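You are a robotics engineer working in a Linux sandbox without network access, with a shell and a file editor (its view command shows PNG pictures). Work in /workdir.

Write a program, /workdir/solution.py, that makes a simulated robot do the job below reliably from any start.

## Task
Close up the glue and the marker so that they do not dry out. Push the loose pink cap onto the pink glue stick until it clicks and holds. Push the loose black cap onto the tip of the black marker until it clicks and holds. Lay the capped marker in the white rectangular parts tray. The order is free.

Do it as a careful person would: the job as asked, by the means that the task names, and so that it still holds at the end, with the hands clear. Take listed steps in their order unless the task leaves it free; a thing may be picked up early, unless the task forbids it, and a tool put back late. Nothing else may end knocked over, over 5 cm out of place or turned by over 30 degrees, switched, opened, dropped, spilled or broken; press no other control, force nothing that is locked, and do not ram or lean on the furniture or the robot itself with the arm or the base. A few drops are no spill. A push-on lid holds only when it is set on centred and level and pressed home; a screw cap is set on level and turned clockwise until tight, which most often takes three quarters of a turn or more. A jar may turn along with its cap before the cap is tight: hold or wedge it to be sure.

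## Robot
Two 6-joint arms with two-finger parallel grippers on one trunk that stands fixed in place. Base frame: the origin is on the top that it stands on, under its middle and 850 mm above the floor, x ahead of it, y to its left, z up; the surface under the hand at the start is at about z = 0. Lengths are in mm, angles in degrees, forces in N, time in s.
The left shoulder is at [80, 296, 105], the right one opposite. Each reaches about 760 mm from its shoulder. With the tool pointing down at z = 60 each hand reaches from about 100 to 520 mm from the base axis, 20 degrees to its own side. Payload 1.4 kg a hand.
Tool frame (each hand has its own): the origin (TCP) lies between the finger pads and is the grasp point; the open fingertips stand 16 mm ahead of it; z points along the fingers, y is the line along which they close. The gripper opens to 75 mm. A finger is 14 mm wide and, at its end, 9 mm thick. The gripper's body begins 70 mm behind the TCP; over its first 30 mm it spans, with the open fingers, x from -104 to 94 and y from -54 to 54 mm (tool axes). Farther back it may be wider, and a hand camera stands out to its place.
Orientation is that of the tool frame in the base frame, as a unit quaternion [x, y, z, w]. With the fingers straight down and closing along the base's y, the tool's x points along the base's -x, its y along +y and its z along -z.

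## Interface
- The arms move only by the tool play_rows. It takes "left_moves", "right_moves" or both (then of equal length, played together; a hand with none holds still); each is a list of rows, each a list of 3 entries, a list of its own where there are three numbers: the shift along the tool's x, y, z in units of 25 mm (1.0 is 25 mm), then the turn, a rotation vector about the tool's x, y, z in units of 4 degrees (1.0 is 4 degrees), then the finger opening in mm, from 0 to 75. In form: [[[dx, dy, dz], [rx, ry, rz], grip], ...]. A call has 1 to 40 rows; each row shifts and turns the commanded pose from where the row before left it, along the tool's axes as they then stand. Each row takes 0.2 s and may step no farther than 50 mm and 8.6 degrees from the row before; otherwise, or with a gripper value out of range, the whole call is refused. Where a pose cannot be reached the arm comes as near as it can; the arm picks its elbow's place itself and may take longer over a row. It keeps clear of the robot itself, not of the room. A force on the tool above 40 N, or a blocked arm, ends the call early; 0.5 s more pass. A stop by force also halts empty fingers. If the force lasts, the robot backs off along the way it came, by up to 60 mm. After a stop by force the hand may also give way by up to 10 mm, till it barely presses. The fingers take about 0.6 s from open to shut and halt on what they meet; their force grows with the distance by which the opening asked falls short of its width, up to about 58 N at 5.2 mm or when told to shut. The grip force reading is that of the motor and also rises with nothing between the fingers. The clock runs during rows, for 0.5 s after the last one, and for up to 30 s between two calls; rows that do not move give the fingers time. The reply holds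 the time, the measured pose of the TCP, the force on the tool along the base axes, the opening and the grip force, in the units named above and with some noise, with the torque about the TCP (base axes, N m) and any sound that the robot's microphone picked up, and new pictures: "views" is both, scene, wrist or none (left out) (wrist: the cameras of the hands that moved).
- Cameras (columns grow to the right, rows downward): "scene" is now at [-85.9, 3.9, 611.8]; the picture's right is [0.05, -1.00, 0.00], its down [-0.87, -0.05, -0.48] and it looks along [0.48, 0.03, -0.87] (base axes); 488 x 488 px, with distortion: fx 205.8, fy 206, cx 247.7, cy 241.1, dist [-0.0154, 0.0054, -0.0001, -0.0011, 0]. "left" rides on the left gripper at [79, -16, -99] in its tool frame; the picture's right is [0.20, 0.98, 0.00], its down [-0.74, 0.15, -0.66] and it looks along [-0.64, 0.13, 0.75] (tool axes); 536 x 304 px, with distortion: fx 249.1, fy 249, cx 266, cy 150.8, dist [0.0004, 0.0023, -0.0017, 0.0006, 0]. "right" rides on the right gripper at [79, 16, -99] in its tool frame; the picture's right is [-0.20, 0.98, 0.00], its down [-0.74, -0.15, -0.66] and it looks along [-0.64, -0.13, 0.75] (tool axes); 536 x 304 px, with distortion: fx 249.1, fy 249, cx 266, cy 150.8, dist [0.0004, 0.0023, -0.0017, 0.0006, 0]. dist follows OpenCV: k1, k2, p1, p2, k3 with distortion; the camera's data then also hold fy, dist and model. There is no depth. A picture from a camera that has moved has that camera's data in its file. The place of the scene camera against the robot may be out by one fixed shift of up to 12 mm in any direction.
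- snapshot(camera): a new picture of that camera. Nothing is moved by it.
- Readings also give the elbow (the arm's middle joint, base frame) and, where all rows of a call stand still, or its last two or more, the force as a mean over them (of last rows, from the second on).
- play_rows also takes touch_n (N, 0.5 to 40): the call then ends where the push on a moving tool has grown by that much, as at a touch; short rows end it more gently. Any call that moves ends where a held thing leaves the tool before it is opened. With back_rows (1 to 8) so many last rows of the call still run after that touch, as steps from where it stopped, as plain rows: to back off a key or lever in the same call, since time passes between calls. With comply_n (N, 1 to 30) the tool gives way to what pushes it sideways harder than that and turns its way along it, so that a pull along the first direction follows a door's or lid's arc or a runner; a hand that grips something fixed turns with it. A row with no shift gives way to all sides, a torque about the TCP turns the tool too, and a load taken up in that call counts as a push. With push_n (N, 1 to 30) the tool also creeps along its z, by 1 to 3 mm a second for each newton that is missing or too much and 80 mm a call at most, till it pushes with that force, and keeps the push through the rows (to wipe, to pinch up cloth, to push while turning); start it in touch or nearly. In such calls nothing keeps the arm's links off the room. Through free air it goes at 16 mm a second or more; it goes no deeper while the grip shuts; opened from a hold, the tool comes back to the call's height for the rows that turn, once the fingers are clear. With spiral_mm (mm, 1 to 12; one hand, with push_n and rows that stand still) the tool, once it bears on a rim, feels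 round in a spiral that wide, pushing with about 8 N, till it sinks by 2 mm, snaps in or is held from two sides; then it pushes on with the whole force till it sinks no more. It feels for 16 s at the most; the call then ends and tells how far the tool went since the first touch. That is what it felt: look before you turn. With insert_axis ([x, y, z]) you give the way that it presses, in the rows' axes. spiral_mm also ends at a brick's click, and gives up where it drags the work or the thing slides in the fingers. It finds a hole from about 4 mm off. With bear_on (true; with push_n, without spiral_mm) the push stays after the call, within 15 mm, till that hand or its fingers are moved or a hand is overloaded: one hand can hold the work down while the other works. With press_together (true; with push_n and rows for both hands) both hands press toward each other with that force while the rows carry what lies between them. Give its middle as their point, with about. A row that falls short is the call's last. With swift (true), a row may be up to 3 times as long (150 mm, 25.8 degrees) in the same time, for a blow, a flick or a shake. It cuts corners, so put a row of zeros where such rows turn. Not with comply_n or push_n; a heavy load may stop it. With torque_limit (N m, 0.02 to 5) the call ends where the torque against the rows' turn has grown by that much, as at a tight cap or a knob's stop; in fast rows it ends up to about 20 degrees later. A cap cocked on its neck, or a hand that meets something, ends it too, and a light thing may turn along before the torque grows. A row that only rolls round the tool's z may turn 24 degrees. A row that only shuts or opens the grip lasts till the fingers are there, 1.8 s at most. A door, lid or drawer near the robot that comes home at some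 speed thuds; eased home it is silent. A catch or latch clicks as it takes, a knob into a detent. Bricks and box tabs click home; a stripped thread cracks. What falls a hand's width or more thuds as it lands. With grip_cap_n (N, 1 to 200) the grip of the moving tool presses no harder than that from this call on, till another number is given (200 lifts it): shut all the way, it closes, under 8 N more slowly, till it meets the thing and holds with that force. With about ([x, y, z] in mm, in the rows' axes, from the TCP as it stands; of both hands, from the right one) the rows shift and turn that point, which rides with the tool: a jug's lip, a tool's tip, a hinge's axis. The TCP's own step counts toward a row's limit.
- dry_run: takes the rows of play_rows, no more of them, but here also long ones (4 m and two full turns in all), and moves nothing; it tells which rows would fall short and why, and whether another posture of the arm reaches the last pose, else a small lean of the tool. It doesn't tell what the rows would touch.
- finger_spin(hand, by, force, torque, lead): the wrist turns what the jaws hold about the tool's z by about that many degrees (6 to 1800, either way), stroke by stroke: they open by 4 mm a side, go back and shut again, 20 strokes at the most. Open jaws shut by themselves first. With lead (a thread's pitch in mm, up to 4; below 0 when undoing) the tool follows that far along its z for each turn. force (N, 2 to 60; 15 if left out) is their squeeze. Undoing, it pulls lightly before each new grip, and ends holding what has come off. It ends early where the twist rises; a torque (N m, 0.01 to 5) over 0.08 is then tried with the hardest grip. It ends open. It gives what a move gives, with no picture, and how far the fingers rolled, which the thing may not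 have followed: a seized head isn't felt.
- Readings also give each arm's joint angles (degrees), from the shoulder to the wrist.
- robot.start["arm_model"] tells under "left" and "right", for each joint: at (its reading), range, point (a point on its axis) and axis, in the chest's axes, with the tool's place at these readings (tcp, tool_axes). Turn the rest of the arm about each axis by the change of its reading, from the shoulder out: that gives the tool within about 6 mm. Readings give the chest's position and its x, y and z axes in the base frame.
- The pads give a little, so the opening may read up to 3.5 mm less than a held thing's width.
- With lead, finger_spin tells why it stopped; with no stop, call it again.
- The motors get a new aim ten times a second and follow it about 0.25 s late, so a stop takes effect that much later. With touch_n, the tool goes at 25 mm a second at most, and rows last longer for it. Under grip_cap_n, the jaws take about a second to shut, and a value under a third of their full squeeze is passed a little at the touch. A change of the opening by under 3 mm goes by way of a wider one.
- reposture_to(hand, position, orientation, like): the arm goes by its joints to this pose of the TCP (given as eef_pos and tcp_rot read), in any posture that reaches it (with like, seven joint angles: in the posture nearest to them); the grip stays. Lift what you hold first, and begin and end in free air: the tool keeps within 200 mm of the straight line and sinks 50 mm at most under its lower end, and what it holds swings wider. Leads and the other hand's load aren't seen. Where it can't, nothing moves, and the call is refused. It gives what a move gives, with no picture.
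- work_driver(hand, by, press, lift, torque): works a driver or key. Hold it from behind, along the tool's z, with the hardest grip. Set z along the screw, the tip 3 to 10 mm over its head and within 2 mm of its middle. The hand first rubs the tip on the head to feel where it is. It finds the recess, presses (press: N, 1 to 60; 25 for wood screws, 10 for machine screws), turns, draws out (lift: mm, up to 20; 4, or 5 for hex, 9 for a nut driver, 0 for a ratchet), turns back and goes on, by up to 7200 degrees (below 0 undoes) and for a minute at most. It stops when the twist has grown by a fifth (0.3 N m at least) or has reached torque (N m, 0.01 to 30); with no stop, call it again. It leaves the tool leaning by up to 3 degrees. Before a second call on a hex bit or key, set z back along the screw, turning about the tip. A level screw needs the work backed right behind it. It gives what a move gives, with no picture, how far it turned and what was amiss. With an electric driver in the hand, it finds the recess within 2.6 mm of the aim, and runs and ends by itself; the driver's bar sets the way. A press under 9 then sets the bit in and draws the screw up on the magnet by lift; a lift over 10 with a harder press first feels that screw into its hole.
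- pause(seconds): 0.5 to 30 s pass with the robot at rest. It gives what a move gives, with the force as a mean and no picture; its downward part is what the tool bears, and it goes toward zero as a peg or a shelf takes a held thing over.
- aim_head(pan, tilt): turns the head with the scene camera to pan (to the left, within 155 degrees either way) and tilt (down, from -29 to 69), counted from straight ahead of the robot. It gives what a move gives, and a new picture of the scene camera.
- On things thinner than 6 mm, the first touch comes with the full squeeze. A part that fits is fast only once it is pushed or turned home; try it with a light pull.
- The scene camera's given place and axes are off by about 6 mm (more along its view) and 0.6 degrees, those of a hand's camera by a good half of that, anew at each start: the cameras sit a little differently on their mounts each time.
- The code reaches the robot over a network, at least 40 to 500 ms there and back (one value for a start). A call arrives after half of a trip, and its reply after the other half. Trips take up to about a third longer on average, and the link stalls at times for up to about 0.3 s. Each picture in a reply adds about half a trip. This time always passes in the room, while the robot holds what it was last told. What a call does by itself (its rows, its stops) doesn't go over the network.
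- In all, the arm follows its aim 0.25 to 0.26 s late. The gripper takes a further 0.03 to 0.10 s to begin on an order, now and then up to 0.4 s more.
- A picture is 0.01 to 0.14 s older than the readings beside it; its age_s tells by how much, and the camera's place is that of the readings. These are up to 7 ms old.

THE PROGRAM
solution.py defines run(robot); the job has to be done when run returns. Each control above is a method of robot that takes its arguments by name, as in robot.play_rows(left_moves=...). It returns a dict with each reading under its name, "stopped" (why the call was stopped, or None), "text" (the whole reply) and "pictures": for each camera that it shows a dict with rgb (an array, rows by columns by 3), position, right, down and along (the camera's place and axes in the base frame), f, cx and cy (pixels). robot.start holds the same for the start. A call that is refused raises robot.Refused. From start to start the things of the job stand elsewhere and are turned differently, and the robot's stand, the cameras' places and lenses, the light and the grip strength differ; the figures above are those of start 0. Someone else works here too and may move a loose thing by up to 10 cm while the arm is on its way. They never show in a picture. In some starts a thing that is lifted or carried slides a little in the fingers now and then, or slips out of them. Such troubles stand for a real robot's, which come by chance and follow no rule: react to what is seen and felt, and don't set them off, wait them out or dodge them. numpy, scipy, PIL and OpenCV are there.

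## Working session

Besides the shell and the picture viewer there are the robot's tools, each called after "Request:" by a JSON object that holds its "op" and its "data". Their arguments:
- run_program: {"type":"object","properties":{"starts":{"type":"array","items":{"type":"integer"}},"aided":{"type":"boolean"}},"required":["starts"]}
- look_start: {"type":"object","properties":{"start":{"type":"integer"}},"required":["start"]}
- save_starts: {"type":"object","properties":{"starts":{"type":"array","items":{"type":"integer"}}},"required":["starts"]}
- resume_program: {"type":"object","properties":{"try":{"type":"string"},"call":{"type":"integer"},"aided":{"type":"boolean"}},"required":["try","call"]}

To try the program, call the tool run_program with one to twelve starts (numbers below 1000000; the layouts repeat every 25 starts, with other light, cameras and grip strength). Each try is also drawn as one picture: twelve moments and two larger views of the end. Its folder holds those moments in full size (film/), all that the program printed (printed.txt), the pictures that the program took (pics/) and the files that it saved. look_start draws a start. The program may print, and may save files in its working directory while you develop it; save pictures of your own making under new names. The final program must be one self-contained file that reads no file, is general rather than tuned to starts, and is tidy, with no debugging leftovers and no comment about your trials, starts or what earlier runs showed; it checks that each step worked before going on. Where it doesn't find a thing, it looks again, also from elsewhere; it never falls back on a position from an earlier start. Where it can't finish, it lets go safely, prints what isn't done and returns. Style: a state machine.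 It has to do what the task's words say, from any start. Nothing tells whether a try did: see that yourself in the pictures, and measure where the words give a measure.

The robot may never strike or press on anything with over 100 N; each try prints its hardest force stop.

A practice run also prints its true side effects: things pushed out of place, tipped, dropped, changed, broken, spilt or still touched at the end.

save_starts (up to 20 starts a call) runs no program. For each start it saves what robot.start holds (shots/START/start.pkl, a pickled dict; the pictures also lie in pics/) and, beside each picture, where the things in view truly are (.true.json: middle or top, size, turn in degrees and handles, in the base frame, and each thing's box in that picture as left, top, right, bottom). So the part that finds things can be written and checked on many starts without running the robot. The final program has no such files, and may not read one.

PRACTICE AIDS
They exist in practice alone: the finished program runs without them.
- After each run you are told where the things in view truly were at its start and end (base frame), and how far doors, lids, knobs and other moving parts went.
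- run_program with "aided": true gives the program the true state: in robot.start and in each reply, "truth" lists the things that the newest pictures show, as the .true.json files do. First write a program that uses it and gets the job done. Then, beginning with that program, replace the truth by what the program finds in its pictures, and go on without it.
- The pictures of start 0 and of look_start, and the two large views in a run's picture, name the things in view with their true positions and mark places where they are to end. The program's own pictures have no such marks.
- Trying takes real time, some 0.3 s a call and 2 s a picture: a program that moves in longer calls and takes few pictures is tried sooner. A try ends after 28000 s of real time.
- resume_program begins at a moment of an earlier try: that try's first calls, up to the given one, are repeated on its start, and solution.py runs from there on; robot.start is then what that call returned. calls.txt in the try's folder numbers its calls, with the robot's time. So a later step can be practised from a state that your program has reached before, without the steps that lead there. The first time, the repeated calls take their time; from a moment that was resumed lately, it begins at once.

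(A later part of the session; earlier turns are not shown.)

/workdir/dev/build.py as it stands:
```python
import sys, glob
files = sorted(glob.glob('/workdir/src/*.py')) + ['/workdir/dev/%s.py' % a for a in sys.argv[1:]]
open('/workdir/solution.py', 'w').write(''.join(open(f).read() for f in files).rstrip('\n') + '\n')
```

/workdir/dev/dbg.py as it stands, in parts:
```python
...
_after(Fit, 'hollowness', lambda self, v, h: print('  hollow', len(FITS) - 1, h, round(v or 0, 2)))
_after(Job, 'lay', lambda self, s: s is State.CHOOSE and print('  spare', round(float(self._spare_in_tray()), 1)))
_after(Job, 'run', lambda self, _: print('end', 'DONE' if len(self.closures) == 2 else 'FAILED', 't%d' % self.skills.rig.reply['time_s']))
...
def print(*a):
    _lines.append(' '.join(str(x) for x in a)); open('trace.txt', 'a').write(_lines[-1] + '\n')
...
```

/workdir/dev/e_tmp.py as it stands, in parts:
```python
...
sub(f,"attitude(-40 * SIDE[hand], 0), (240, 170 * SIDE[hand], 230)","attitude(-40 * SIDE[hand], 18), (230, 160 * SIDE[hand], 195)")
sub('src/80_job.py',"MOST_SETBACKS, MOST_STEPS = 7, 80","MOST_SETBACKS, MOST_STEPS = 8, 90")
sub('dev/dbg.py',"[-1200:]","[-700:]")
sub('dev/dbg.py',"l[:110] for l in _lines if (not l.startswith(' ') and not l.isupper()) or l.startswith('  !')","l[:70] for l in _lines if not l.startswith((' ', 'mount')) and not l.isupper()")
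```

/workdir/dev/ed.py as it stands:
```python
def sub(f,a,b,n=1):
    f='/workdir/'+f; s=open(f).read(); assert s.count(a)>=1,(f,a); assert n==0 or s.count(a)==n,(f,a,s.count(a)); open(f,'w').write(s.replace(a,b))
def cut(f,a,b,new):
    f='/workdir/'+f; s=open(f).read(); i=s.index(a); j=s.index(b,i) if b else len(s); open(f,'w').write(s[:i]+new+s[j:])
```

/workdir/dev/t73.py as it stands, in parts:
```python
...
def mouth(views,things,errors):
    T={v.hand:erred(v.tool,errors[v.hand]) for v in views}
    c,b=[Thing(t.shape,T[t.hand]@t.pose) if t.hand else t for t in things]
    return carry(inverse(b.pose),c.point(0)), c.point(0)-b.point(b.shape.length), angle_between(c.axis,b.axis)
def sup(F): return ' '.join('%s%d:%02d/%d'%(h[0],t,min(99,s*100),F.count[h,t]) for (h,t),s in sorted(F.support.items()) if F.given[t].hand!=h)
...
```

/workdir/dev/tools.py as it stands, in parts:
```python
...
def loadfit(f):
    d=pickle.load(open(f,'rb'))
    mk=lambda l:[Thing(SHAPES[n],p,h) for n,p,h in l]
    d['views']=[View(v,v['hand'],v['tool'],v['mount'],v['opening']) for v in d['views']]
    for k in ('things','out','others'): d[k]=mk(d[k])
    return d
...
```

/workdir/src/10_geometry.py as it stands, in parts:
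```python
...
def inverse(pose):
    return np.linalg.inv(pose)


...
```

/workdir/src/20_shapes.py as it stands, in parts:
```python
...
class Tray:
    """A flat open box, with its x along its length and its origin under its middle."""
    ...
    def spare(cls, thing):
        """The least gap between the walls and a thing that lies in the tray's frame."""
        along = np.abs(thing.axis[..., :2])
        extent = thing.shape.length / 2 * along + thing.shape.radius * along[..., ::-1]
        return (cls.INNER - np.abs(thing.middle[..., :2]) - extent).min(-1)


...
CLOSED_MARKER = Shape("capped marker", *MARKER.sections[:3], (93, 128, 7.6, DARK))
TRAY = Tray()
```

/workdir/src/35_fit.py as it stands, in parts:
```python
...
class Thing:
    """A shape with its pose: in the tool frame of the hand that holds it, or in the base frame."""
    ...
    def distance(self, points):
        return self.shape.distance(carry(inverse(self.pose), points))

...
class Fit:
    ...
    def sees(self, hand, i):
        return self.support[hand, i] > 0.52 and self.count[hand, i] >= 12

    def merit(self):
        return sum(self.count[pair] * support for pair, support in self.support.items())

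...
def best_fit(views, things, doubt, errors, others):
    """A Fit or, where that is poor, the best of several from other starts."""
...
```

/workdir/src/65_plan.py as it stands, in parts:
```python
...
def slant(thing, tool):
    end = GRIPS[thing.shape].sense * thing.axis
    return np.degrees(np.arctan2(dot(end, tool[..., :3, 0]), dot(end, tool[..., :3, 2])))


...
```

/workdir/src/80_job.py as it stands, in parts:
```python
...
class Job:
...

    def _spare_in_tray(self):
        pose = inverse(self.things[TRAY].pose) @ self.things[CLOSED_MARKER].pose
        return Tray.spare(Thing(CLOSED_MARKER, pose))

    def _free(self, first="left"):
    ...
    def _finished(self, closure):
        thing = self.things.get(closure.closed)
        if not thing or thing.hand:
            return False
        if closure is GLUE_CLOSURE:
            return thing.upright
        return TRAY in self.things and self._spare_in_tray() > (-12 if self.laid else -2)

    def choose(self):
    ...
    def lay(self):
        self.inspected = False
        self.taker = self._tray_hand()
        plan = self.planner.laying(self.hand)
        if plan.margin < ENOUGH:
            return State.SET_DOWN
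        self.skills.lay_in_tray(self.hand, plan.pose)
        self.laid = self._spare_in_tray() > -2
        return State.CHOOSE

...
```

```bash
cd /workdir/dev; cat > /tmp/e.py <<'E'
from ed import *
sub('src/35_fit.py',"        return sum(self.count[pair] * support for pair, support in self.support.items())",
"""        return sum(self.count[pair] * support + 25 * self.sees(*pair)
                   for pair, support in self.support.items())""")
sub('src/80_job.py',"""        return TRAY in self.things and self._spare_in_tray() > (-12 if self.laid else -2)
""","""        tray = self.things.get(TRAY)
        return tray and (tray.distance(thing.middle) < 5 if self.laid else self._within_walls())
""")
sub('src/80_job.py',"""    def _spare_in_tray(self):
        pose = inverse(self.things[TRAY].pose) @ self.things[CLOSED_MARKER].pose
        return Tray.spare(Thing(CLOSED_MARKER, pose))
""","""    def _within_walls(self):
        pose = inverse(self.things[TRAY].pose) @ self.things[CLOSED_MARKER].pose
        return Tray.spare(Thing(CLOSED_MARKER, pose)) > -2
""")
sub('src/80_job.py',"self.laid = self._spare_in_tray() > -2","self.laid = self._within_walls()")
sub('dev/dbg.py',"round(float(self._spare_in_tray()), 1)","round(float(Tray.spare(Thing(CLOSED_MARKER, inverse(self.things[TRAY].pose) @ self.things[CLOSED_MARKER].pose))), 1)")
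E
PYTHONPATH=.:$PYTHONPATH python /tmp/e.py
cat > t75.py <<'E'
from t73 import *
def job(b):
    run,n=b
    d=loadfit(f'/workdir/runs/{run}/fit{n:03d}.pkl')
    F=best_fit(d['views'],d['things'],d['doubt'],d['errors'],d['others']); m=mouth(d['views'],F.things,F.errors)
    return f'{run} {n} {sup(F)} views {sum(F.sees(*p) for p in F.support)} {m[0].round()} {m[2]:.0f} slant {slant(F.things[0],np.eye(4)):.0f} r{F.errors["right"].round()}'
sel=[b[:2] for b in bad if 'pink' in b[2] and b[5]==0]+[('038_start95',n) for n in (29,33,67)]
with multiprocessing.Pool(2) as P:
    for o in P.imap(job,sel): print(o,flush=True)
E
OMP_NUM_THREADS=1 timeout 570 python t75.py | cut -c1-170
```

```text
025_start23 253 l0:99/43 l1:89/131 r1:64/9 views 3 [  3.   6. 139.] 5 slant 37 r[-5.  1.  9.  4. -0.  0.]
027_start38 43 l0:92/37 l1:84/149 r1:68/51 views 4 [ -2.   7. 131.] 3 slant 33 r[-2.  1.  0.  0. -3.  0.]
027_start45 52 l0:95/46 l1:82/139 r1:60/40 views 4 [  6.  10. 135.] 2 slant 27 r[-3.  7.  2. -2.  0. -1.]
028_start44 37 l0:99/41 l1:86/158 r1:51/18 views 3 [  3.  -3. 136.] 2 slant 37 r[-0.  2.  5. -0.  0. -0.]
028_start46 40 l0:99/47 l1:88/128 r1:78/11 views 3 [ -1. -14. 138.] 5 slant 28 r[ 8. -3.  3. -2. -3. -1.]
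028_start46 45 l0:93/40 l1:90/165 r1:76/52 views 4 [-10.  -5. 132.] 2 slant 30 r[ 0. -6.  2.  1. -3.  0.]
029_start69 33 l0:97/42 l1:91/167 r1:67/39 views 4 [ -2.   4. 134.] 2 slant 35 r[-4. -1.  4. -1. -0.  1.]
030_start55 80 l0:99/42 l1:90/164 r1:82/34 views 4 [  4. -13. 132.] 2 slant 29 r[ 8. -1.  2. -1. -1.  0.]
030_start57 66 l0:97/43 l1:77/130 r1:62/34 views 4 [  3.  -5. 134.] 5 slant 28 r[ 2.  6.  3. -3. -4. -1.]
031_start75 53 l0:99/44 l1:92/162 r1:78/44 views 4 [ -4.   5. 132.] 6 slant 36 r[-3.  1.  1.  1.  2. -1.]
031_start82 48 l0:99/43 l1:78/118 r1:67/31 views 4 [  2. -12. 133.] 3 slant 30 r[ 9.  1.  2. -0. -2. -0.]
036_start89 57 l0:95/39 l1:81/148 r1:80/21 views 4 [ 10. -15. 132.] 5 slant 29 r[13.  6. -2. -2. -4.  0.]
036_start93 44 l0:99/41 l1:80/132 r1:88/23 views 4 [ 11.   2. 141.] 4 slant 31 r[ 3. 11.  8.  2. -4.  0.]
036_start94 55 l0:88/37 l1:86/149 r1:93/14 views 4 [ 10.  -2. 136.] 3 slant 39 r[ 2.  4.  4.  1. -3.  0.]
036_start95 28 l0:99/42 l1:87/142 r1:99/15 views 4 [  8. -14. 133.] 2 slant 34 r[12.  5.  1. -1. -1.  0.]
036_start98 30 l0:79/39 l1:77/141 r1:37/42 views 3 [ 20.  27. 139.] 1 slant 20 r[-13.  21.   8.  -3.   5.  -5.]
038_start95 29 l0:70/29 l1:82/151 r1:99/14 views 4 [ 10. -12. 132.] 4 slant 38 r[11.  6.  0. -2. -2.  0.]
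038_start95 33 l0:71/28 l1:84/153 r1:63/26 views 4 [ 10.   2. 119.] 16 slant 37 r[-26.  25.   6.  -2.  -3.  -2.]
038_start95 67 l0:96/51 l1:85/155 r1:66/6 views 3 [ 31.  -9. 138.] 1 slant 48 r[14. 17.  4.  0. -3.  2.]
```

```bash
cd /workdir/dev; python build.py dbg; python -c "import ast;ast.parse(open('/workdir/solution.py').read())"; awk 'length>100{print FILENAME": "FNR}' ../src/*.py; cp -r ../src ../bak/src_039; OMP_NUM_THREADS=1 timeout 100 python fuzz.py 0 40 | cut -c1-200 | grep -v "^(0"
```

```text
(no output)
```

Request:
{"op": "run_program", "data": {"starts": [108,109,110,111,112,113,114,115,116,117,119,120], "aided": true}}

```text
start 108: the program ran to its end; ended at 317 s after 180 calls; force stops 0; side effects: none; picture: runs/039_start108/film.png
truly, at the start (base frame, mm): glue stick middle [309.0, 33.0, 44.0], turned 144.0 degrees; marker middle [290.0, 179.0, 8.0], turned 0.0 degrees; piece tray top [441.0, 264.0, 6.0], turned 117.0 degrees; coffee spoon middle [445.0, 393.0, 93.0], turned -111.0 degrees; puzzle tray middle [441.0, 264.0, 8.0], turned 117.0 degrees; suction tool middle [525.0, -308.0, 60.0], turned -152.0 degrees; marker cap middle [320.0, 241.0, 18.0], turned -90.0 degrees; cup lid middle [457.0, 440.0, 120.0], turned -100.0 degrees; lid stopper middle [438.0, 448.0, 132.0], turned to 0.0 degrees (shut 0.0, open 80.0); cup middle [452.0, 432.0, 76.0], turned -100.0 degrees; cup pallet middle [250.0, -305.0, 25.0], turned -90.0 degrees; lid stopper middle [555.0, 429.0, 132.0], turned to 0.0 degrees (shut 0.0, open 80.0); stepped puzzle piece middle [411.0, -112.0, 3.0], turned -174.0 degrees; cup lid middle [570.0, 443.0, 120.0], turned -54.0 degrees; coffee spoon middle [596.0, 402.0, 93.0], turned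 -67.0 degrees; cup middle [573.0, 434.0, 76.0], turned -54.0 degrees
truly, at the end (base frame, mm): glue stick middle [310.0, 34.0, 44.0], turned 144.0 degrees; marker middle [448.0, 267.0, 14.0], turned 176.0 degrees; piece tray top [441.0, 264.0, 6.0], turned 117.0 degrees; cup pallet middle [250.0, -305.0, 25.0], turned -90.0 degrees; coffee spoon middle [445.0, 393.0, 93.0], turned -111.0 degrees; lid stopper middle [438.0, 448.0, 132.0], turned to 0.0 degrees (shut 0.0, open 80.0); cup lid middle [457.0, 440.0, 120.0], turned -100.0 degrees; cup middle [452.0, 432.0, 76.0], turned -100.0 degrees; puzzle tray middle [441.0, 264.0, 8.0], turned 117.0 degrees; marker cap middle [444.0, 215.0, 12.0], turned -4.0 degrees; suction tool middle [525.0, -308.0, 60.0], turned -152.0 degrees; cup lid middle [451.0, 544.0, 120.0], turned 141.0 degrees; glue cap middle [310.0, 34.0, 85.0], turned -44.0 degrees; stepped puzzle piece middle [411.0, -112.0, 3.0], turned -174.0 degrees; lid stopper middle [555.0, 429.0, 132.0], turned to 0.0 degrees (shut 0.0, open 80.0); cup pallet middle [510.0, 494.0, 26.0], turned -90.0 degrees
truly, parts that move: lid stopper turns from 0 (shut) to 80 (open) degrees: 0 at the start, 0 to 0 on the way, 0 at the end; lid stopper turns from 0 (shut) to 80 (open) degrees: 0 at the start, 0 to 0 on the way, 0 at the end; lid stopper turns from 0 (shut) to 80 (open) degrees: 0 at the start, 0 to 0 on the way, 0 at the end
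end DONE t316

start 109: the program ran to its end; ended at 522 s after 224 calls; force stops 0; side effects: none; picture: runs/039_start109/film.png
truly, at the start (base frame, mm): glue stick middle [320.0, 62.0, 44.0], turned -97.0 degrees; marker middle [290.0, 179.0, 8.0], turned 0.0 degrees; piece tray top [506.0, 122.0, 4.0], turned 168.0 degrees; coffee spoon middle [445.0, 393.0, 93.0], turned -111.0 degrees; marker cap middle [320.0, 241.0, 18.0], turned -90.0 degrees; suction tool middle [525.0, -308.0, 60.0], turned -152.0 degrees; cup lid middle [457.0, 440.0, 120.0], turned -100.0 degrees; lid stopper middle [438.0, 448.0, 132.0], turned to 0.0 degrees (shut 0.0, open 80.0); cup middle [452.0, 432.0, 76.0], turned -100.0 degrees; cup pallet middle [250.0, -305.0, 25.0], turned -90.0 degrees; lid stopper middle [555.0, 429.0, 132.0], turned to 0.0 degrees (shut 0.0, open 80.0); cup lid middle [570.0, 443.0, 120.0], turned -54.0 degrees; stepped puzzle piece middle [411.0, -112.0, 3.0], turned -174.0 degrees; puzzle tray middle [506.0, 122.0, 6.0], turned 168.0 degrees; cup pallet middle [510.0, 494.0, 26.0], turned -90.0 degrees; cup lid middle [451.0, 544.0, 120.0], turned 141.0 degrees
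truly, at the end (base frame, mm): glue stick middle [321.0, 63.0, 44.0], turned -97.0 degrees; marker middle [516.0, 120.0, 12.0], turned 103.0 degrees; piece tray top [506.0, 122.0, 4.0], turned 168.0 degrees; cup pallet middle [250.0, -305.0, 25.0], turned -90.0 degrees; coffee spoon middle [445.0, 393.0, 93.0], turned -111.0 degrees; lid stopper middle [438.0, 448.0, 132.0], turned to 0.0 degrees (shut 0.0, open 80.0); cup lid middle [457.0, 440.0, 120.0], turned -100.0 degrees; glue cap middle [321.0, 63.0, 85.0], turned -52.0 degrees; cup lid middle [451.0, 544.0, 120.0], turned 141.0 degrees; suction tool middle [525.0, -308.0, 60.0], turned -152.0 degrees; stepped puzzle piece middle [411.0, -112.0, 3.0], turned -174.0 degrees; lid stopper middle [555.0, 429.0, 132.0], turned to 0.0 degrees (shut 0.0, open 80.0); cup pallet middle [510.0, 494.0, 26.0], turned -90.0 degrees; marker cap middle [466.0, 107.0, 12.0], turned -73.0 degrees; cup lid middle [570.0, 443.0, 120.0], turned -54.0 degrees; cup middle [573.0, 434.0, 76.0], turned -54.0 degrees
truly, parts that move: lid stopper turns from 0 (shut) to 80 (open) degrees: 0 at the start, 0 to 0 on the way, 0 at the end; lid stopper turns from 0 (shut) to 80 (open) degrees: 0 at the start, 0 to 0 on the way, 0 at the end; lid stopper turns from 0 (shut) to 80 (open) degrees: 0 at the start, 0 to 0 on the way, 0 at the end; lid stopper turns from 0 (shut) to 80 (open) degrees: 0 at the start, 0 to 0 on the way, 0 at the end
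PICK: the marker is not where it was expected | end DONE t521

start 110: the program ran to its end; ended at 379 s after 210 calls; force stops 0; side effects: none; picture: runs/039_start110/film.png
truly, at the start (base frame, mm): glue stick middle [162.0, -138.0, 44.0], turned 10.0 degrees; marker middle [290.0, 129.0, 8.0], turned 0.0 degrees; piece tray top [572.0, 100.0, 6.0], turned 20.0 degrees; coffee spoon middle [445.0, 343.0, 93.0], turned -111.0 degrees; lid stopper middle [438.0, 398.0, 132.0], turned to 0.0 degrees (shut 0.0, open 80.0); cup lid middle [457.0, 390.0, 120.0], turned -100.0 degrees; cup middle [452.0, 382.0, 76.0], turned -100.0 degrees; suction tool middle [525.0, -358.0, 60.0], turned -152.0 degrees; lid stopper middle [555.0, 379.0, 132.0], turned to 0.0 degrees (shut 0.0, open 80.0); marker cap middle [320.0, 191.0, 18.0], turned -90.0 degrees; stepped puzzle piece middle [411.0, -162.0, 3.0], turned -174.0 degrees; cup pallet middle [250.0, -355.0, 25.0], turned -90.0 degrees; cup lid middle [570.0, 393.0, 120.0], turned -54.0 degrees; cup middle [573.0, 384.0, 76.0], turned -54.0 degrees; cup lid middle [451.0, 494.0, 120.0], turned 141.0 degrees; coffee spoon middle [596.0, 352.0, 93.0], turned -67.0 degrees
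truly, at the end (base frame, mm): glue stick middle [162.0, -138.0, 44.0], turned 10.0 degrees; marker middle [584.0, 97.0, 15.0], turned 134.0 degrees; piece tray top [572.0, 100.0, 6.0], turned 20.0 degrees; cup pallet middle [250.0, -355.0, 25.0], turned -90.0 degrees; glue cap middle [162.0, -138.0, 85.0], turned -106.0 degrees; lid stopper middle [438.0, 398.0, 132.0], turned to 0.0 degrees (shut 0.0, open 80.0); coffee spoon middle [445.0, 343.0, 93.0], turned -111.0 degrees; cup lid middle [457.0, 390.0, 120.0], turned -100.0 degrees; cup middle [452.0, 382.0, 76.0], turned -100.0 degrees; cup lid middle [451.0, 494.0, 120.0], turned 141.0 degrees; stepped puzzle piece middle [411.0, -162.0, 3.0], turned -174.0 degrees; lid stopper middle [460.0, 513.0, 132.0], turned to 0.0 degrees (shut 0.0, open 80.0); suction tool middle [525.0, -358.0, 60.0], turned -152.0 degrees; lid stopper middle [555.0, 379.0, 132.0], turned to 0.0 degrees (shut 0.0, open 80.0); puzzle tile middle [435.0, -109.0, 3.0], turned -84.0 degrees; cup pallet middle [510.0, 444.0, 26.0], turned -90.0 degrees
truly, parts that move: lid stopper turns from 0 (shut) to 80 (open) degrees: 0 at the start, 0 to 0 on the way, 0 at the end; lid stopper turns from 0 (shut) to 80 (open) degrees: 0 at the start, 0 to 0 on the way, 0 at the end; lid stopper turns from 0 (shut) to 80 (open) degrees: 0 at the start, 0 to 0 on the way, 0 at the end; lid stopper turns from 0 (shut) to 80 (open) degrees: 0 at the start, 0 to 0 on the way, 0 at the end
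end DONE t378

start 111: the program ran to its end; ended at 508 s after 253 calls; force stops 0; side effects: none; picture: runs/039_start111/film.png
truly, at the start (base frame, mm): glue stick middle [157.0, -8.0, 44.0], turned 27.0 degrees; marker middle [290.0, 79.0, 8.0], turned 0.0 degrees; piece tray top [557.0, 88.0, 6.0], turned 28.0 degrees; coffee spoon middle [445.0, 293.0, 93.0], turned -111.0 degrees; lid stopper middle [438.0, 348.0, 132.0], turned to 0.0 degrees (shut 0.0, open 80.0); cup lid middle [457.0, 340.0, 120.0], turned -100.0 degrees; cup middle [452.0, 332.0, 76.0], turned -100.0 degrees; stepped puzzle piece middle [411.0, -212.0, 3.0], turned -174.0 degrees; cup lid middle [451.0, 444.0, 120.0], turned 141.0 degrees; lid stopper middle [555.0, 329.0, 132.0], turned to 0.0 degrees (shut 0.0, open 80.0); cup middle [446.0, 452.0, 76.0], turned 141.0 degrees; lid stopper middle [460.0, 463.0, 132.0], turned to 0.0 degrees (shut 0.0, open 80.0); cup lid middle [570.0, 343.0, 120.0], turned -54.0 degrees; suction tool middle [525.0, -408.0, 60.0], turned -152.0 degrees; coffee spoon middle [416.0, 477.0, 93.0], turned 128.0 degrees; cup pallet middle [510.0, 394.0, 26.0], turned -90.0 degrees
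truly, at the end (base frame, mm): glue stick middle [158.0, -9.0, 44.0], turned 26.0 degrees; marker middle [547.0, 101.0, 13.0], turned -33.0 degrees; piece tray top [557.0, 88.0, 6.0], turned 28.0 degrees; cup pallet middle [250.0, -405.0, 25.0], turned -90.0 degrees; lid stopper middle [438.0, 348.0, 132.0], turned to 0.0 degrees (shut 0.0, open 80.0); coffee spoon middle [445.0, 293.0, 93.0], turned -111.0 degrees; cup lid middle [457.0, 340.0, 120.0], turned -100.0 degrees; cup middle [452.0, 332.0, 76.0], turned -100.0 degrees; cup lid middle [451.0, 444.0, 120.0], turned 141.0 degrees; lid stopper middle [460.0, 463.0, 132.0], turned to 0.0 degrees (shut 0.0, open 80.0); stepped puzzle piece middle [411.0, -212.0, 3.0], turned -174.0 degrees; cup middle [446.0, 452.0, 76.0], turned 141.0 degrees; puzzle tile middle [435.0, -159.0, 3.0], turned -84.0 degrees; L-shaped puzzle piece middle [399.0, -114.0, 3.0], turned -172.0 degrees; suction tool middle [525.0, -408.0, 60.0], turned -152.0 degrees; glue cap middle [158.0, -9.0, 85.0], turned -18.0 degrees
truly, parts that move: lid stopper turns from 0 (shut) to 80 (open) degrees: 0 at the start, 0 to 0 on the way, 0 at the end; lid stopper turns from 0 (shut) to 80 (open) degrees: 0 at the start, 0 to 0 on the way, 0 at the end; lid stopper turns from 0 (shut) to 80 (open) degrees: 0 at the start, 0 to 0 on the way, 0 at the end; lid stopper turns from 0 (shut) to 80 (open) degrees: 0 at the start, 0 to 0 on the way, 0 at the end
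end DONE t508

start 112: the program ran to its end; ended at 432 s after 172 calls; force stops 0; side effects: none; picture: runs/039_start112/film.png
truly, at the start (base frame, mm): glue stick middle [315.0, -115.0, 44.0], turned 44.0 degrees; marker middle [290.0, 129.0, 8.0], turned 0.0 degrees; piece tray top [506.0, 93.0, 4.0], turned 123.0 degrees; coffee spoon middle [445.0, 343.0, 93.0], turned -111.0 degrees; marker cap middle [320.0, 191.0, 18.0], turned -90.0 degrees; suction tool middle [525.0, -358.0, 60.0], turned -152.0 degrees; cup lid middle [457.0, 390.0, 120.0], turned -100.0 degrees; lid stopper middle [438.0, 398.0, 132.0], turned to 0.0 degrees (shut 0.0, open 80.0); stepped puzzle piece middle [411.0, -162.0, 3.0], turned -174.0 degrees; cup middle [452.0, 382.0, 76.0], turned -100.0 degrees; cup pallet middle [250.0, -355.0, 25.0], turned -90.0 degrees; puzzle tray middle [506.0, 93.0, 6.0], turned 123.0 degrees; lid stopper middle [555.0, 379.0, 132.0], turned to 0.0 degrees (shut 0.0, open 80.0); puzzle tile middle [435.0, -109.0, 3.0], turned -84.0 degrees; glue cap middle [270.0, -140.0, 19.0], turned -90.0 degrees; cup lid middle [570.0, 393.0, 120.0], turned -54.0 degrees
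truly, at the end (base frame, mm): glue stick middle [316.0, -114.0, 44.0], turned 44.0 degrees; marker middle [503.0, 86.0, 12.0], turned -175.0 degrees; piece tray top [505.0, 93.0, 4.0], turned 123.0 degrees; cup pallet middle [250.0, -355.0, 25.0], turned -90.0 degrees; lid stopper middle [438.0, 398.0, 132.0], turned to 0.0 degrees (shut 0.0, open 80.0); coffee spoon middle [445.0, 343.0, 93.0], turned -111.0 degrees; cup lid middle [457.0, 390.0, 120.0], turned -100.0 degrees; glue cap middle [316.0, -114.0, 85.0], turned -38.0 degrees; cup middle [452.0, 382.0, 76.0], turned -100.0 degrees; cup lid middle [451.0, 494.0, 120.0], turned 141.0 degrees; lid stopper middle [460.0, 513.0, 132.0], turned to 0.0 degrees (shut 0.0, open 80.0); stepped puzzle piece middle [411.0, -162.0, 3.0], turned -174.0 degrees; suction tool middle [525.0, -358.0, 60.0], turned -152.0 degrees; lid stopper middle [555.0, 379.0, 132.0], turned to 0.0 degrees (shut 0.0, open 80.0); cup pallet middle [510.0, 444.0, 26.0], turned -90.0 degrees; puzzle tile middle [435.0, -109.0, 3.0], turned -84.0 degrees
truly, parts that move: lid stopper turns from 0 (shut) to 80 (open) degrees: 0 at the start, 0 to 0 on the way, 0 at the end; lid stopper turns from 0 (shut) to 80 (open) degrees: 0 at the start, 0 to 0 on the way, 0 at the end; lid stopper turns from 0 (shut) to 80 (open) degrees: 0 at the start, 0 to 0 on the way, 0 at the end; lid stopper turns from 0 (shut) to 80 (open) degrees: 0 at the start, 0 to 0 on the way, 0 at the end
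PICK: the marker is not where it was expected | end DONE t430

start 113: the program ran to its end; ended at 440 s after 192 calls; force stops 0; side effects: none; picture: runs/039_start113/film.png
truly, at the start (base frame, mm): glue stick middle [283.0, -2.0, 44.0], turned -64.0 degrees; marker middle [290.0, 129.0, 8.0], turned 0.0 degrees; piece tray top [567.0, 112.0, 6.0], turned -13.0 degrees; coffee spoon middle [445.0, 343.0, 93.0], turned -111.0 degrees; marker cap middle [320.0, 191.0, 18.0], turned -90.0 degrees; suction tool middle [525.0, -358.0, 60.0], turned -152.0 degrees; cup lid middle [457.0, 390.0, 120.0], turned -100.0 degrees; lid stopper middle [438.0, 398.0, 132.0], turned to 0.0 degrees (shut 0.0, open 80.0); stepped puzzle piece middle [411.0, -162.0, 3.0], turned -174.0 degrees; cup middle [452.0, 382.0, 76.0], turned -100.0 degrees; cup pallet middle [250.0, -355.0, 25.0], turned -90.0 degrees; lid stopper middle [555.0, 379.0, 132.0], turned to 0.0 degrees (shut 0.0, open 80.0); puzzle tile middle [435.0, -109.0, 3.0], turned -84.0 degrees; glue cap middle [270.0, -140.0, 19.0], turned -90.0 degrees; puzzle tray middle [567.0, 112.0, 8.0], turned -13.0 degrees; coffee spoon middle [596.0, 352.0, 93.0], turned -67.0 degrees
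truly, at the end (base frame, mm): glue stick middle [284.0, -1.0, 44.0], turned -64.0 degrees; marker middle [581.0, 112.0, 15.0], turned -64.0 degrees; piece tray top [567.0, 112.0, 6.0], turned -12.0 degrees; glue cap middle [284.0, -1.0, 85.0], turned -68.0 degrees; cup pallet middle [250.0, -355.0, 25.0], turned -90.0 degrees; stepped puzzle piece middle [411.0, -162.0, 3.0], turned -174.0 degrees; L-shaped puzzle piece middle [399.0, -64.0, 3.0], turned -172.0 degrees; puzzle tile middle [435.0, -109.0, 3.0], turned -84.0 degrees; coffee spoon middle [445.0, 343.0, 93.0], turned -111.0 degrees; lid stopper middle [438.0, 398.0, 132.0], turned to 0.0 degrees (shut 0.0, open 80.0); cup lid middle [457.0, 390.0, 120.0], turned -100.0 degrees; cup middle [452.0, 382.0, 76.0], turned -100.0 degrees; marker cap middle [532.0, 95.0, 13.0], turned 109.0 degrees; suction tool middle [525.0, -358.0, 60.0], turned -152.0 degrees; puzzle tray middle [567.0, 112.0, 8.0], turned -12.0 degrees; puzzle bar middle [588.0, -146.0, 3.0], turned -176.0 degrees
truly, parts that move: lid stopper turns from 0 (shut) to 80 (open) degrees: 0 at the start, 0 to 0 on the way, 0 at the end; lid stopper turns from 0 (shut) to 80 (open) degrees: 0 at the start, 0 to 0 on the way, 0 at the end; lid stopper turns from 0 (shut) to 80 (open) degrees: 0 at the start, 0 to 0 on the way, 0 at the end; lid stopper turns from 0 (shut) to 80 (open) degrees: 0 at the start, 0 to 0 on the way, 0 at the end
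end DONE t411

start 114: the program ran to its end; ended at 394 s after 173 calls; force stops 0; side effects: none; picture: runs/039_start114/film.png
truly, at the start (base frame, mm): glue stick middle [217.0, -98.0, 44.0], turned 171.0 degrees; marker middle [290.0, 79.0, 8.0], turned 0.0 degrees; piece tray top [570.0, 72.0, 6.0], turned -49.0 degrees; coffee spoon middle [445.0, 293.0, 93.0], turned -111.0 degrees; lid stopper middle [438.0, 348.0, 132.0], turned to 0.0 degrees (shut 0.0, open 80.0); cup lid middle [457.0, 340.0, 120.0], turned -100.0 degrees; cup middle [452.0, 332.0, 76.0], turned -100.0 degrees; stepped puzzle piece middle [411.0, -212.0, 3.0], turned -174.0 degrees; lid stopper middle [555.0, 329.0, 132.0], turned to 0.0 degrees (shut 0.0, open 80.0); cup lid middle [451.0, 444.0, 120.0], turned 141.0 degrees; cup middle [446.0, 452.0, 76.0], turned 141.0 degrees; cup lid middle [570.0, 343.0, 120.0], turned -54.0 degrees; lid stopper middle [460.0, 463.0, 132.0], turned to 0.0 degrees (shut 0.0, open 80.0); suction tool middle [525.0, -408.0, 60.0], turned -152.0 degrees; coffee spoon middle [416.0, 477.0, 93.0], turned 128.0 degrees; cup pallet middle [510.0, 394.0, 26.0], turned -90.0 degrees
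truly, at the end (base frame, mm): glue stick middle [219.0, -96.0, 44.0], turned 171.0 degrees; marker middle [567.0, 61.0, 14.0], turned 11.0 degrees; piece tray top [571.0, 72.0, 6.0], turned -49.0 degrees; cup pallet middle [250.0, -405.0, 25.0], turned -90.0 degrees; lid stopper middle [438.0, 348.0, 132.0], turned to 0.0 degrees (shut 0.0, open 80.0); coffee spoon middle [445.0, 293.0, 93.0], turned -111.0 degrees; cup lid middle [457.0, 340.0, 120.0], turned -100.0 degrees; glue cap middle [219.0, -96.0, 85.0], turned -29.0 degrees; cup middle [452.0, 332.0, 76.0], turned -100.0 degrees; cup lid middle [451.0, 444.0, 120.0], turned 141.0 degrees; lid stopper middle [460.0, 463.0, 132.0], turned to 0.0 degrees (shut 0.0, open 80.0); cup middle [446.0, 452.0, 76.0], turned 141.0 degrees; stepped puzzle piece middle [411.0, -212.0, 3.0], turned -174.0 degrees; puzzle tile middle [435.0, -159.0, 3.0], turned -84.0 degrees; L-shaped puzzle piece middle [399.0, -114.0, 3.0], turned -172.0 degrees; suction tool middle [525.0, -408.0, 60.0], turned -152.0 degrees
truly, parts that move: lid stopper turns from 0 (shut) to 80 (open) degrees: 0 at the start, 0 to 0 on the way, 0 at the end; lid stopper turns from 0 (shut) to 80 (open) degrees: 0 at the start, 0 to 0 on the way, 0 at the end; lid stopper turns from 0 (shut) to 80 (open) degrees: 0 at the start, 0 to 0 on the way, 0 at the end; lid stopper turns from 0 (shut) to 80 (open) degrees: 0 at the start, 0 to 0 on the way, 0 at the end
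end DONE t393

start 115: the program ran to its end; ended at 381 s after 199 calls; force stops 0; side effects: none; picture: runs/039_start115/film.png
truly, at the start (base frame, mm): glue stick middle [348.0, -103.0, 44.0], turned -15.0 degrees; marker middle [290.0, 129.0, 8.0], turned 0.0 degrees; piece tray top [517.0, 140.0, 4.0], turned 30.0 degrees; coffee spoon middle [445.0, 343.0, 93.0], turned -111.0 degrees; marker cap middle [320.0, 191.0, 18.0], turned -90.0 degrees; suction tool middle [525.0, -358.0, 60.0], turned -152.0 degrees; cup lid middle [457.0, 390.0, 120.0], turned -100.0 degrees; lid stopper middle [438.0, 398.0, 132.0], turned to 0.0 degrees (shut 0.0, open 80.0); stepped puzzle piece middle [411.0, -162.0, 3.0], turned -174.0 degrees; cup middle [452.0, 382.0, 76.0], turned -100.0 degrees; cup pallet middle [250.0, -355.0, 25.0], turned -90.0 degrees; puzzle tray middle [517.0, 140.0, 6.0], turned 30.0 degrees; lid stopper middle [555.0, 379.0, 132.0], turned to 0.0 degrees (shut 0.0, open 80.0); puzzle tile middle [435.0, -109.0, 3.0], turned -84.0 degrees; glue cap middle [270.0, -140.0, 19.0], turned -90.0 degrees; coffee spoon middle [596.0, 352.0, 93.0], turned -67.0 degrees
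truly, at the end (base frame, mm): glue stick middle [346.0, -105.0, 44.0], turned -15.0 degrees; marker middle [519.0, 144.0, 12.0], turned 153.0 degrees; piece tray top [517.0, 140.0, 4.0], turned 31.0 degrees; cup pallet middle [250.0, -355.0, 25.0], turned -90.0 degrees; lid stopper middle [438.0, 398.0, 132.0], turned to 0.0 degrees (shut 0.0, open 80.0); coffee spoon middle [445.0, 343.0, 93.0], turned -111.0 degrees; cup lid middle [457.0, 390.0, 120.0], turned -100.0 degrees; cup middle [452.0, 382.0, 76.0], turned -100.0 degrees; glue cap middle [346.0, -105.0, 85.0], turned -30.0 degrees; cup lid middle [451.0, 494.0, 120.0], turned 141.0 degrees; lid stopper middle [460.0, 513.0, 132.0], turned to 0.0 degrees (shut 0.0, open 80.0); stepped puzzle piece middle [411.0, -162.0, 3.0], turned -174.0 degrees; suction tool middle [525.0, -358.0, 60.0], turned -152.0 degrees; lid stopper middle [555.0, 379.0, 132.0], turned to 0.0 degrees (shut 0.0, open 80.0); cup pallet middle [510.0, 444.0, 26.0], turned -90.0 degrees; cup lid middle [570.0, 393.0, 120.0], turned -54.0 degrees
truly, parts that move: lid stopper turns from 0 (shut) to 80 (open) degrees: 0 at the start, 0 to 0 on the way, 0 at the end; lid stopper turns from 0 (shut) to 80 (open) degrees: 0 at the start, 0 to 0 on the way, 0 at the end; lid stopper turns from 0 (shut) to 80 (open) degrees: 0 at the start, 0 to 0 on the way, 0 at the end; lid stopper turns from 0 (shut) to 80 (open) degrees: 0 at the start, 0 to 0 on the way, 0 at the end
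end DONE t380

start 116: the program ran to its end; ended at 374 s after 208 calls; force stops 0; side effects: none; picture: runs/039_start116/film.png
truly, at the start (base frame, mm): glue stick middle [167.0, -6.0, 44.0], turned 172.0 degrees; marker middle [290.0, 179.0, 8.0], turned 0.0 degrees; piece tray top [501.0, 246.0, 4.0], turned 61.0 degrees; coffee spoon middle [445.0, 393.0, 93.0], turned -111.0 degrees; suction tool middle [525.0, -308.0, 60.0], turned -152.0 degrees; marker cap middle [320.0, 241.0, 18.0], turned -90.0 degrees; cup lid middle [457.0, 440.0, 120.0], turned -100.0 degrees; lid stopper middle [438.0, 448.0, 132.0], turned to 0.0 degrees (shut 0.0, open 80.0); cup middle [452.0, 432.0, 76.0], turned -100.0 degrees; puzzle tray middle [501.0, 246.0, 6.0], turned 61.0 degrees; cup pallet middle [250.0, -305.0, 25.0], turned -90.0 degrees; lid stopper middle [555.0, 429.0, 132.0], turned to 0.0 degrees (shut 0.0, open 80.0); cup lid middle [570.0, 443.0, 120.0], turned -54.0 degrees; stepped puzzle piece middle [411.0, -112.0, 3.0], turned -174.0 degrees; cup pallet middle [510.0, 494.0, 26.0], turned -90.0 degrees; cup lid middle [451.0, 544.0, 120.0], turned 141.0 degrees
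truly, at the end (base frame, mm): glue stick middle [168.0, -4.0, 44.0], turned 172.0 degrees; marker middle [511.0, 247.0, 12.0], turned 121.0 degrees; piece tray top [501.0, 246.0, 4.0], turned 61.0 degrees; cup pallet middle [250.0, -305.0, 25.0], turned -90.0 degrees; coffee spoon middle [445.0, 393.0, 93.0], turned -111.0 degrees; lid stopper middle [438.0, 448.0, 132.0], turned to 0.0 degrees (shut 0.0, open 80.0); cup lid middle [457.0, 440.0, 120.0], turned -100.0 degrees; cup middle [452.0, 432.0, 76.0], turned -100.0 degrees; marker cap middle [466.0, 221.0, 11.0], turned -59.0 degrees; cup lid middle [451.0, 544.0, 120.0], turned 141.0 degrees; suction tool middle [525.0, -308.0, 60.0], turned -152.0 degrees; lid stopper middle [460.0, 563.0, 132.0], turned to 0.0 degrees (shut 0.0, open 80.0); puzzle tray middle [501.0, 246.0, 6.0], turned 61.0 degrees; glue cap middle [168.0, -4.0, 85.0], turned -75.0 degrees; stepped puzzle piece middle [411.0, -112.0, 3.0], turned -174.0 degrees; lid stopper middle [555.0, 429.0, 132.0], turned to 0.0 degrees (shut 0.0, open 80.0)
truly, parts that move: lid stopper turns from 0 (shut) to 80 (open) degrees: 0 at the start, 0 to 0 on the way, 0 at the end; lid stopper turns from 0 (shut) to 80 (open) degrees: 0 at the start, 0 to 0 on the way, 0 at the end; lid stopper turns from 0 (shut) to 80 (open) degrees: 0 at the start, 0 to 0 on the way, 0 at the end; lid stopper turns from 0 (shut) to 80 (open) degrees: 0 at the start, 0 to 0 on the way, 0 at the end
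end DONE t373

start 117: the program ran to its end; ended at 586 s after 295 calls; force stops 0; side effects: none; picture: runs/039_start117/film.png
truly, at the start (base frame, mm): glue stick middle [345.0, 61.0, 44.0], turned -18.0 degrees; marker middle [290.0, 129.0, 8.0], turned 0.0 degrees; piece tray top [452.0, 220.0, 6.0], turned -33.0 degrees; coffee spoon middle [445.0, 343.0, 93.0], turned -111.0 degrees; lid stopper middle [438.0, 398.0, 132.0], turned to 0.0 degrees (shut 0.0, open 80.0); cup lid middle [457.0, 390.0, 120.0], turned -100.0 degrees; cup middle [452.0, 382.0, 76.0], turned -100.0 degrees; suction tool middle [525.0, -358.0, 60.0], turned -152.0 degrees; puzzle tray middle [452.0, 220.0, 8.0], turned -33.0 degrees; marker cap middle [320.0, 191.0, 18.0], turned -90.0 degrees; stepped puzzle piece middle [411.0, -162.0, 3.0], turned -174.0 degrees; cup pallet middle [250.0, -355.0, 25.0], turned -90.0 degrees; cup lid middle [570.0, 393.0, 120.0], turned -54.0 degrees; cup middle [573.0, 384.0, 76.0], turned -54.0 degrees; cup lid middle [451.0, 494.0, 120.0], turned 141.0 degrees; coffee spoon middle [596.0, 352.0, 93.0], turned -67.0 degrees
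truly, at the end (base frame, mm): glue stick middle [346.0, 63.0, 44.0], turned -18.0 degrees; marker middle [460.0, 216.0, 15.0], turned 91.0 degrees; piece tray top [452.0, 220.0, 6.0], turned -33.0 degrees; cup pallet middle [250.0, -355.0, 25.0], turned -90.0 degrees; coffee spoon middle [445.0, 343.0, 93.0], turned -111.0 degrees; lid stopper middle [438.0, 398.0, 132.0], turned to 0.0 degrees (shut 0.0, open 80.0); cup lid middle [457.0, 390.0, 120.0], turned -100.0 degrees; cup middle [452.0, 382.0, 76.0], turned -100.0 degrees; marker cap middle [408.0, 219.0, 17.0], turned -19.0 degrees; cup lid middle [451.0, 494.0, 120.0], turned 141.0 degrees; stepped puzzle piece middle [411.0, -162.0, 3.0], turned -174.0 degrees; lid stopper middle [460.0, 513.0, 132.0], turned to 0.0 degrees (shut 0.0, open 80.0); glue cap middle [346.0, 63.0, 85.0], turned -81.0 degrees; puzzle tray middle [452.0, 220.0, 8.0], turned -33.0 degrees; suction tool middle [525.0, -358.0, 60.0], turned -152.0 degrees; lid stopper middle [555.0, 379.0, 132.0], turned to 0.0 degrees (shut 0.0, open 80.0)
truly, parts that move: lid stopper turns from 0 (shut) to 80 (open) degrees: 0 at the start, 0 to 0 on the way, 0 at the end; lid stopper turns from 0 (shut) to 80 (open) degrees: 0 at the start, 0 to 0 on the way, 0 at the end; lid stopper turns from 0 (shut) to 80 (open) degrees: 0 at the start, 0 to 0 on the way, 0 at the end; lid stopper turns from 0 (shut) to 80 (open) degrees: 0 at the start, 0 to 0 on the way, 0 at the end
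SLIDE_ON: the pink cap does not go on | end DONE t585

start 119: the program ran to its end; ended at 385 s after 168 calls; force stops 0; side effects: none; picture: runs/039_start119/film.png
truly, at the start (base frame, mm): glue stick middle [309.0, -183.0, 44.0], turned 3.0 degrees; marker middle [290.0, 129.0, 8.0], turned 0.0 degrees; piece tray top [407.0, 51.0, 6.0], turned -138.0 degrees; coffee spoon middle [445.0, 343.0, 93.0], turned -111.0 degrees; marker cap middle [320.0, 191.0, 18.0], turned -90.0 degrees; suction tool middle [525.0, -358.0, 60.0], turned -152.0 degrees; cup lid middle [457.0, 390.0, 120.0], turned -100.0 degrees; stepped puzzle piece middle [411.0, -162.0, 3.0], turned -174.0 degrees; lid stopper middle [438.0, 398.0, 132.0], turned to 0.0 degrees (shut 0.0, open 80.0); cup pallet middle [250.0, -355.0, 25.0], turned -90.0 degrees; cup middle [452.0, 382.0, 76.0], turned -100.0 degrees; puzzle tray middle [407.0, 51.0, 8.0], turned -138.0 degrees; puzzle tile middle [435.0, -109.0, 3.0], turned -84.0 degrees; lid stopper middle [555.0, 379.0, 132.0], turned to 0.0 degrees (shut 0.0, open 80.0); glue cap middle [270.0, -140.0, 19.0], turned -90.0 degrees; coffee spoon middle [596.0, 352.0, 93.0], turned -67.0 degrees
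truly, at the end (base frame, mm): glue stick middle [310.0, -182.0, 44.0], turned 3.0 degrees; marker middle [399.0, 43.0, 14.0], turned -17.0 degrees; piece tray top [403.0, 53.0, 6.0], turned -137.0 degrees; cup pallet middle [250.0, -355.0, 25.0], turned -90.0 degrees; glue cap middle [310.0, -182.0, 85.0], turned -6.0 degrees; lid stopper middle [438.0, 398.0, 132.0], turned to 0.0 degrees (shut 0.0, open 80.0); coffee spoon middle [445.0, 343.0, 93.0], turned -111.0 degrees; cup lid middle [457.0, 390.0, 120.0], turned -100.0 degrees; cup middle [452.0, 382.0, 76.0], turned -100.0 degrees; cup lid middle [451.0, 494.0, 120.0], turned 141.0 degrees; lid stopper middle [460.0, 513.0, 132.0], turned to 0.0 degrees (shut 0.0, open 80.0); stepped puzzle piece middle [411.0, -162.0, 3.0], turned -174.0 degrees; suction tool middle [525.0, -358.0, 60.0], turned -152.0 degrees; lid stopper middle [555.0, 379.0, 132.0], turned to 0.0 degrees (shut 0.0, open 80.0); cup pallet middle [510.0, 444.0, 26.0], turned -90.0 degrees; marker cap middle [416.0, 92.0, 15.0], turned 162.0 degrees
truly, parts that move: lid stopper turns from 0 (shut) to 80 (open) degrees: 0 at the start, 0 to 0 on the way, 0 at the end; lid stopper turns from 0 (shut) to 80 (open) degrees: 0 at the start, 0 to 0 on the way, 0 at the end; lid stopper turns from 0 (shut) to 80 (open) degrees: 0 at the start, 0 to 0 on the way, 0 at the end; lid stopper turns from 0 (shut) to 80 (open) degrees: 0 at the start, 0 to 0 on the way, 0 at the end
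end DONE t385

start 120: the program ran to its end; ended at 520 s after 226 calls; force stops 0; side effects: none; picture: runs/039_start120/film.png
truly, at the start (base frame, mm): glue stick middle [279.0, -244.0, 44.0], turned -14.0 degrees; marker middle [290.0, 79.0, 8.0], turned 0.0 degrees; piece tray top [539.0, 11.0, 4.0], turned 80.0 degrees; coffee spoon middle [445.0, 293.0, 93.0], turned -111.0 degrees; lid stopper middle [438.0, 348.0, 132.0], turned to 0.0 degrees (shut 0.0, open 80.0); cup lid middle [457.0, 340.0, 120.0], turned -100.0 degrees; cup middle [452.0, 332.0, 76.0], turned -100.0 degrees; stepped puzzle piece middle [411.0, -212.0, 3.0], turned -174.0 degrees; cup lid middle [451.0, 444.0, 120.0], turned 141.0 degrees; lid stopper middle [555.0, 329.0, 132.0], turned to 0.0 degrees (shut 0.0, open 80.0); cup middle [446.0, 452.0, 76.0], turned 141.0 degrees; lid stopper middle [460.0, 463.0, 132.0], turned to 0.0 degrees (shut 0.0, open 80.0); cup lid middle [570.0, 343.0, 120.0], turned -54.0 degrees; suction tool middle [525.0, -408.0, 60.0], turned -152.0 degrees; coffee spoon middle [416.0, 477.0, 93.0], turned 128.0 degrees; cup pallet middle [510.0, 394.0, 26.0], turned -90.0 degrees
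truly, at the end (base frame, mm): glue stick middle [280.0, -243.0, 44.0], turned -14.0 degrees; marker middle [535.0, 2.0, 12.0], turned -41.0 degrees; piece tray top [537.0, 12.0, 4.0], turned 80.0 degrees; glue cap middle [280.0, -243.0, 85.0], turned 25.0 degrees; cup pallet middle [250.0, -405.0, 25.0], turned -90.0 degrees; lid stopper middle [438.0, 348.0, 132.0], turned to 0.0 degrees (shut 0.0, open 80.0); coffee spoon middle [445.0, 293.0, 93.0], turned -111.0 degrees; cup lid middle [457.0, 340.0, 120.0], turned -100.0 degrees; cup middle [452.0, 332.0, 76.0], turned -100.0 degrees; cup lid middle [451.0, 444.0, 120.0], turned 141.0 degrees; lid stopper middle [460.0, 463.0, 132.0], turned to 0.0 degrees (shut 0.0, open 80.0); cup middle [446.0, 452.0, 76.0], turned 141.0 degrees; stepped puzzle piece middle [411.0, -212.0, 3.0], turned -174.0 degrees; puzzle tile middle [435.0, -159.0, 3.0], turned -84.0 degrees; L-shaped puzzle piece middle [399.0, -114.0, 3.0], turned -172.0 degrees; cup pallet middle [510.0, 394.0, 26.0], turned -90.0 degrees
truly, parts that move: lid stopper turns from 0 (shut) to 80 (open) degrees: 0 at the start, 0 to 0 on the way, 0 at the end; lid stopper turns from 0 (shut) to 80 (open) degrees: 0 at the start, 0 to 0 on the way, 0 at the end; lid stopper turns from 0 (shut) to 80 (open) degrees: 0 at the start, 0 to 0 on the way, 0 at the end; lid stopper turns from 0 (shut) to 80 (open) degrees: 0 at the start, 0 to 0 on the way, 0 at the end
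end DONE t520
```

```bash
cd /workdir; ls; ls src; diff -r src bak/src_039 && echo same; cat dev/build.py; python dev/build.py; wc solution.py
```

```text
bak
dev
pics
runs
shots
solution.py
src
start0
00_head.py
10_geometry.py
20_shapes.py
30_vision.py
35_fit.py
40_find.py
50_arm.py
55_rig.py
60_space.py
65_plan.py
70_skills.py
80_job.py
same
import sys, glob
files = sorted(glob.glob('/workdir/src/*.py')) + ['/workdir/dev/%s.py' % a for a in sys.argv[1:]]
open('/workdir/solution.py', 'w').write(''.join(open(f).read() for f in files).rstrip('\n') + '\n')
  2158  12351 104415 solution.py
```

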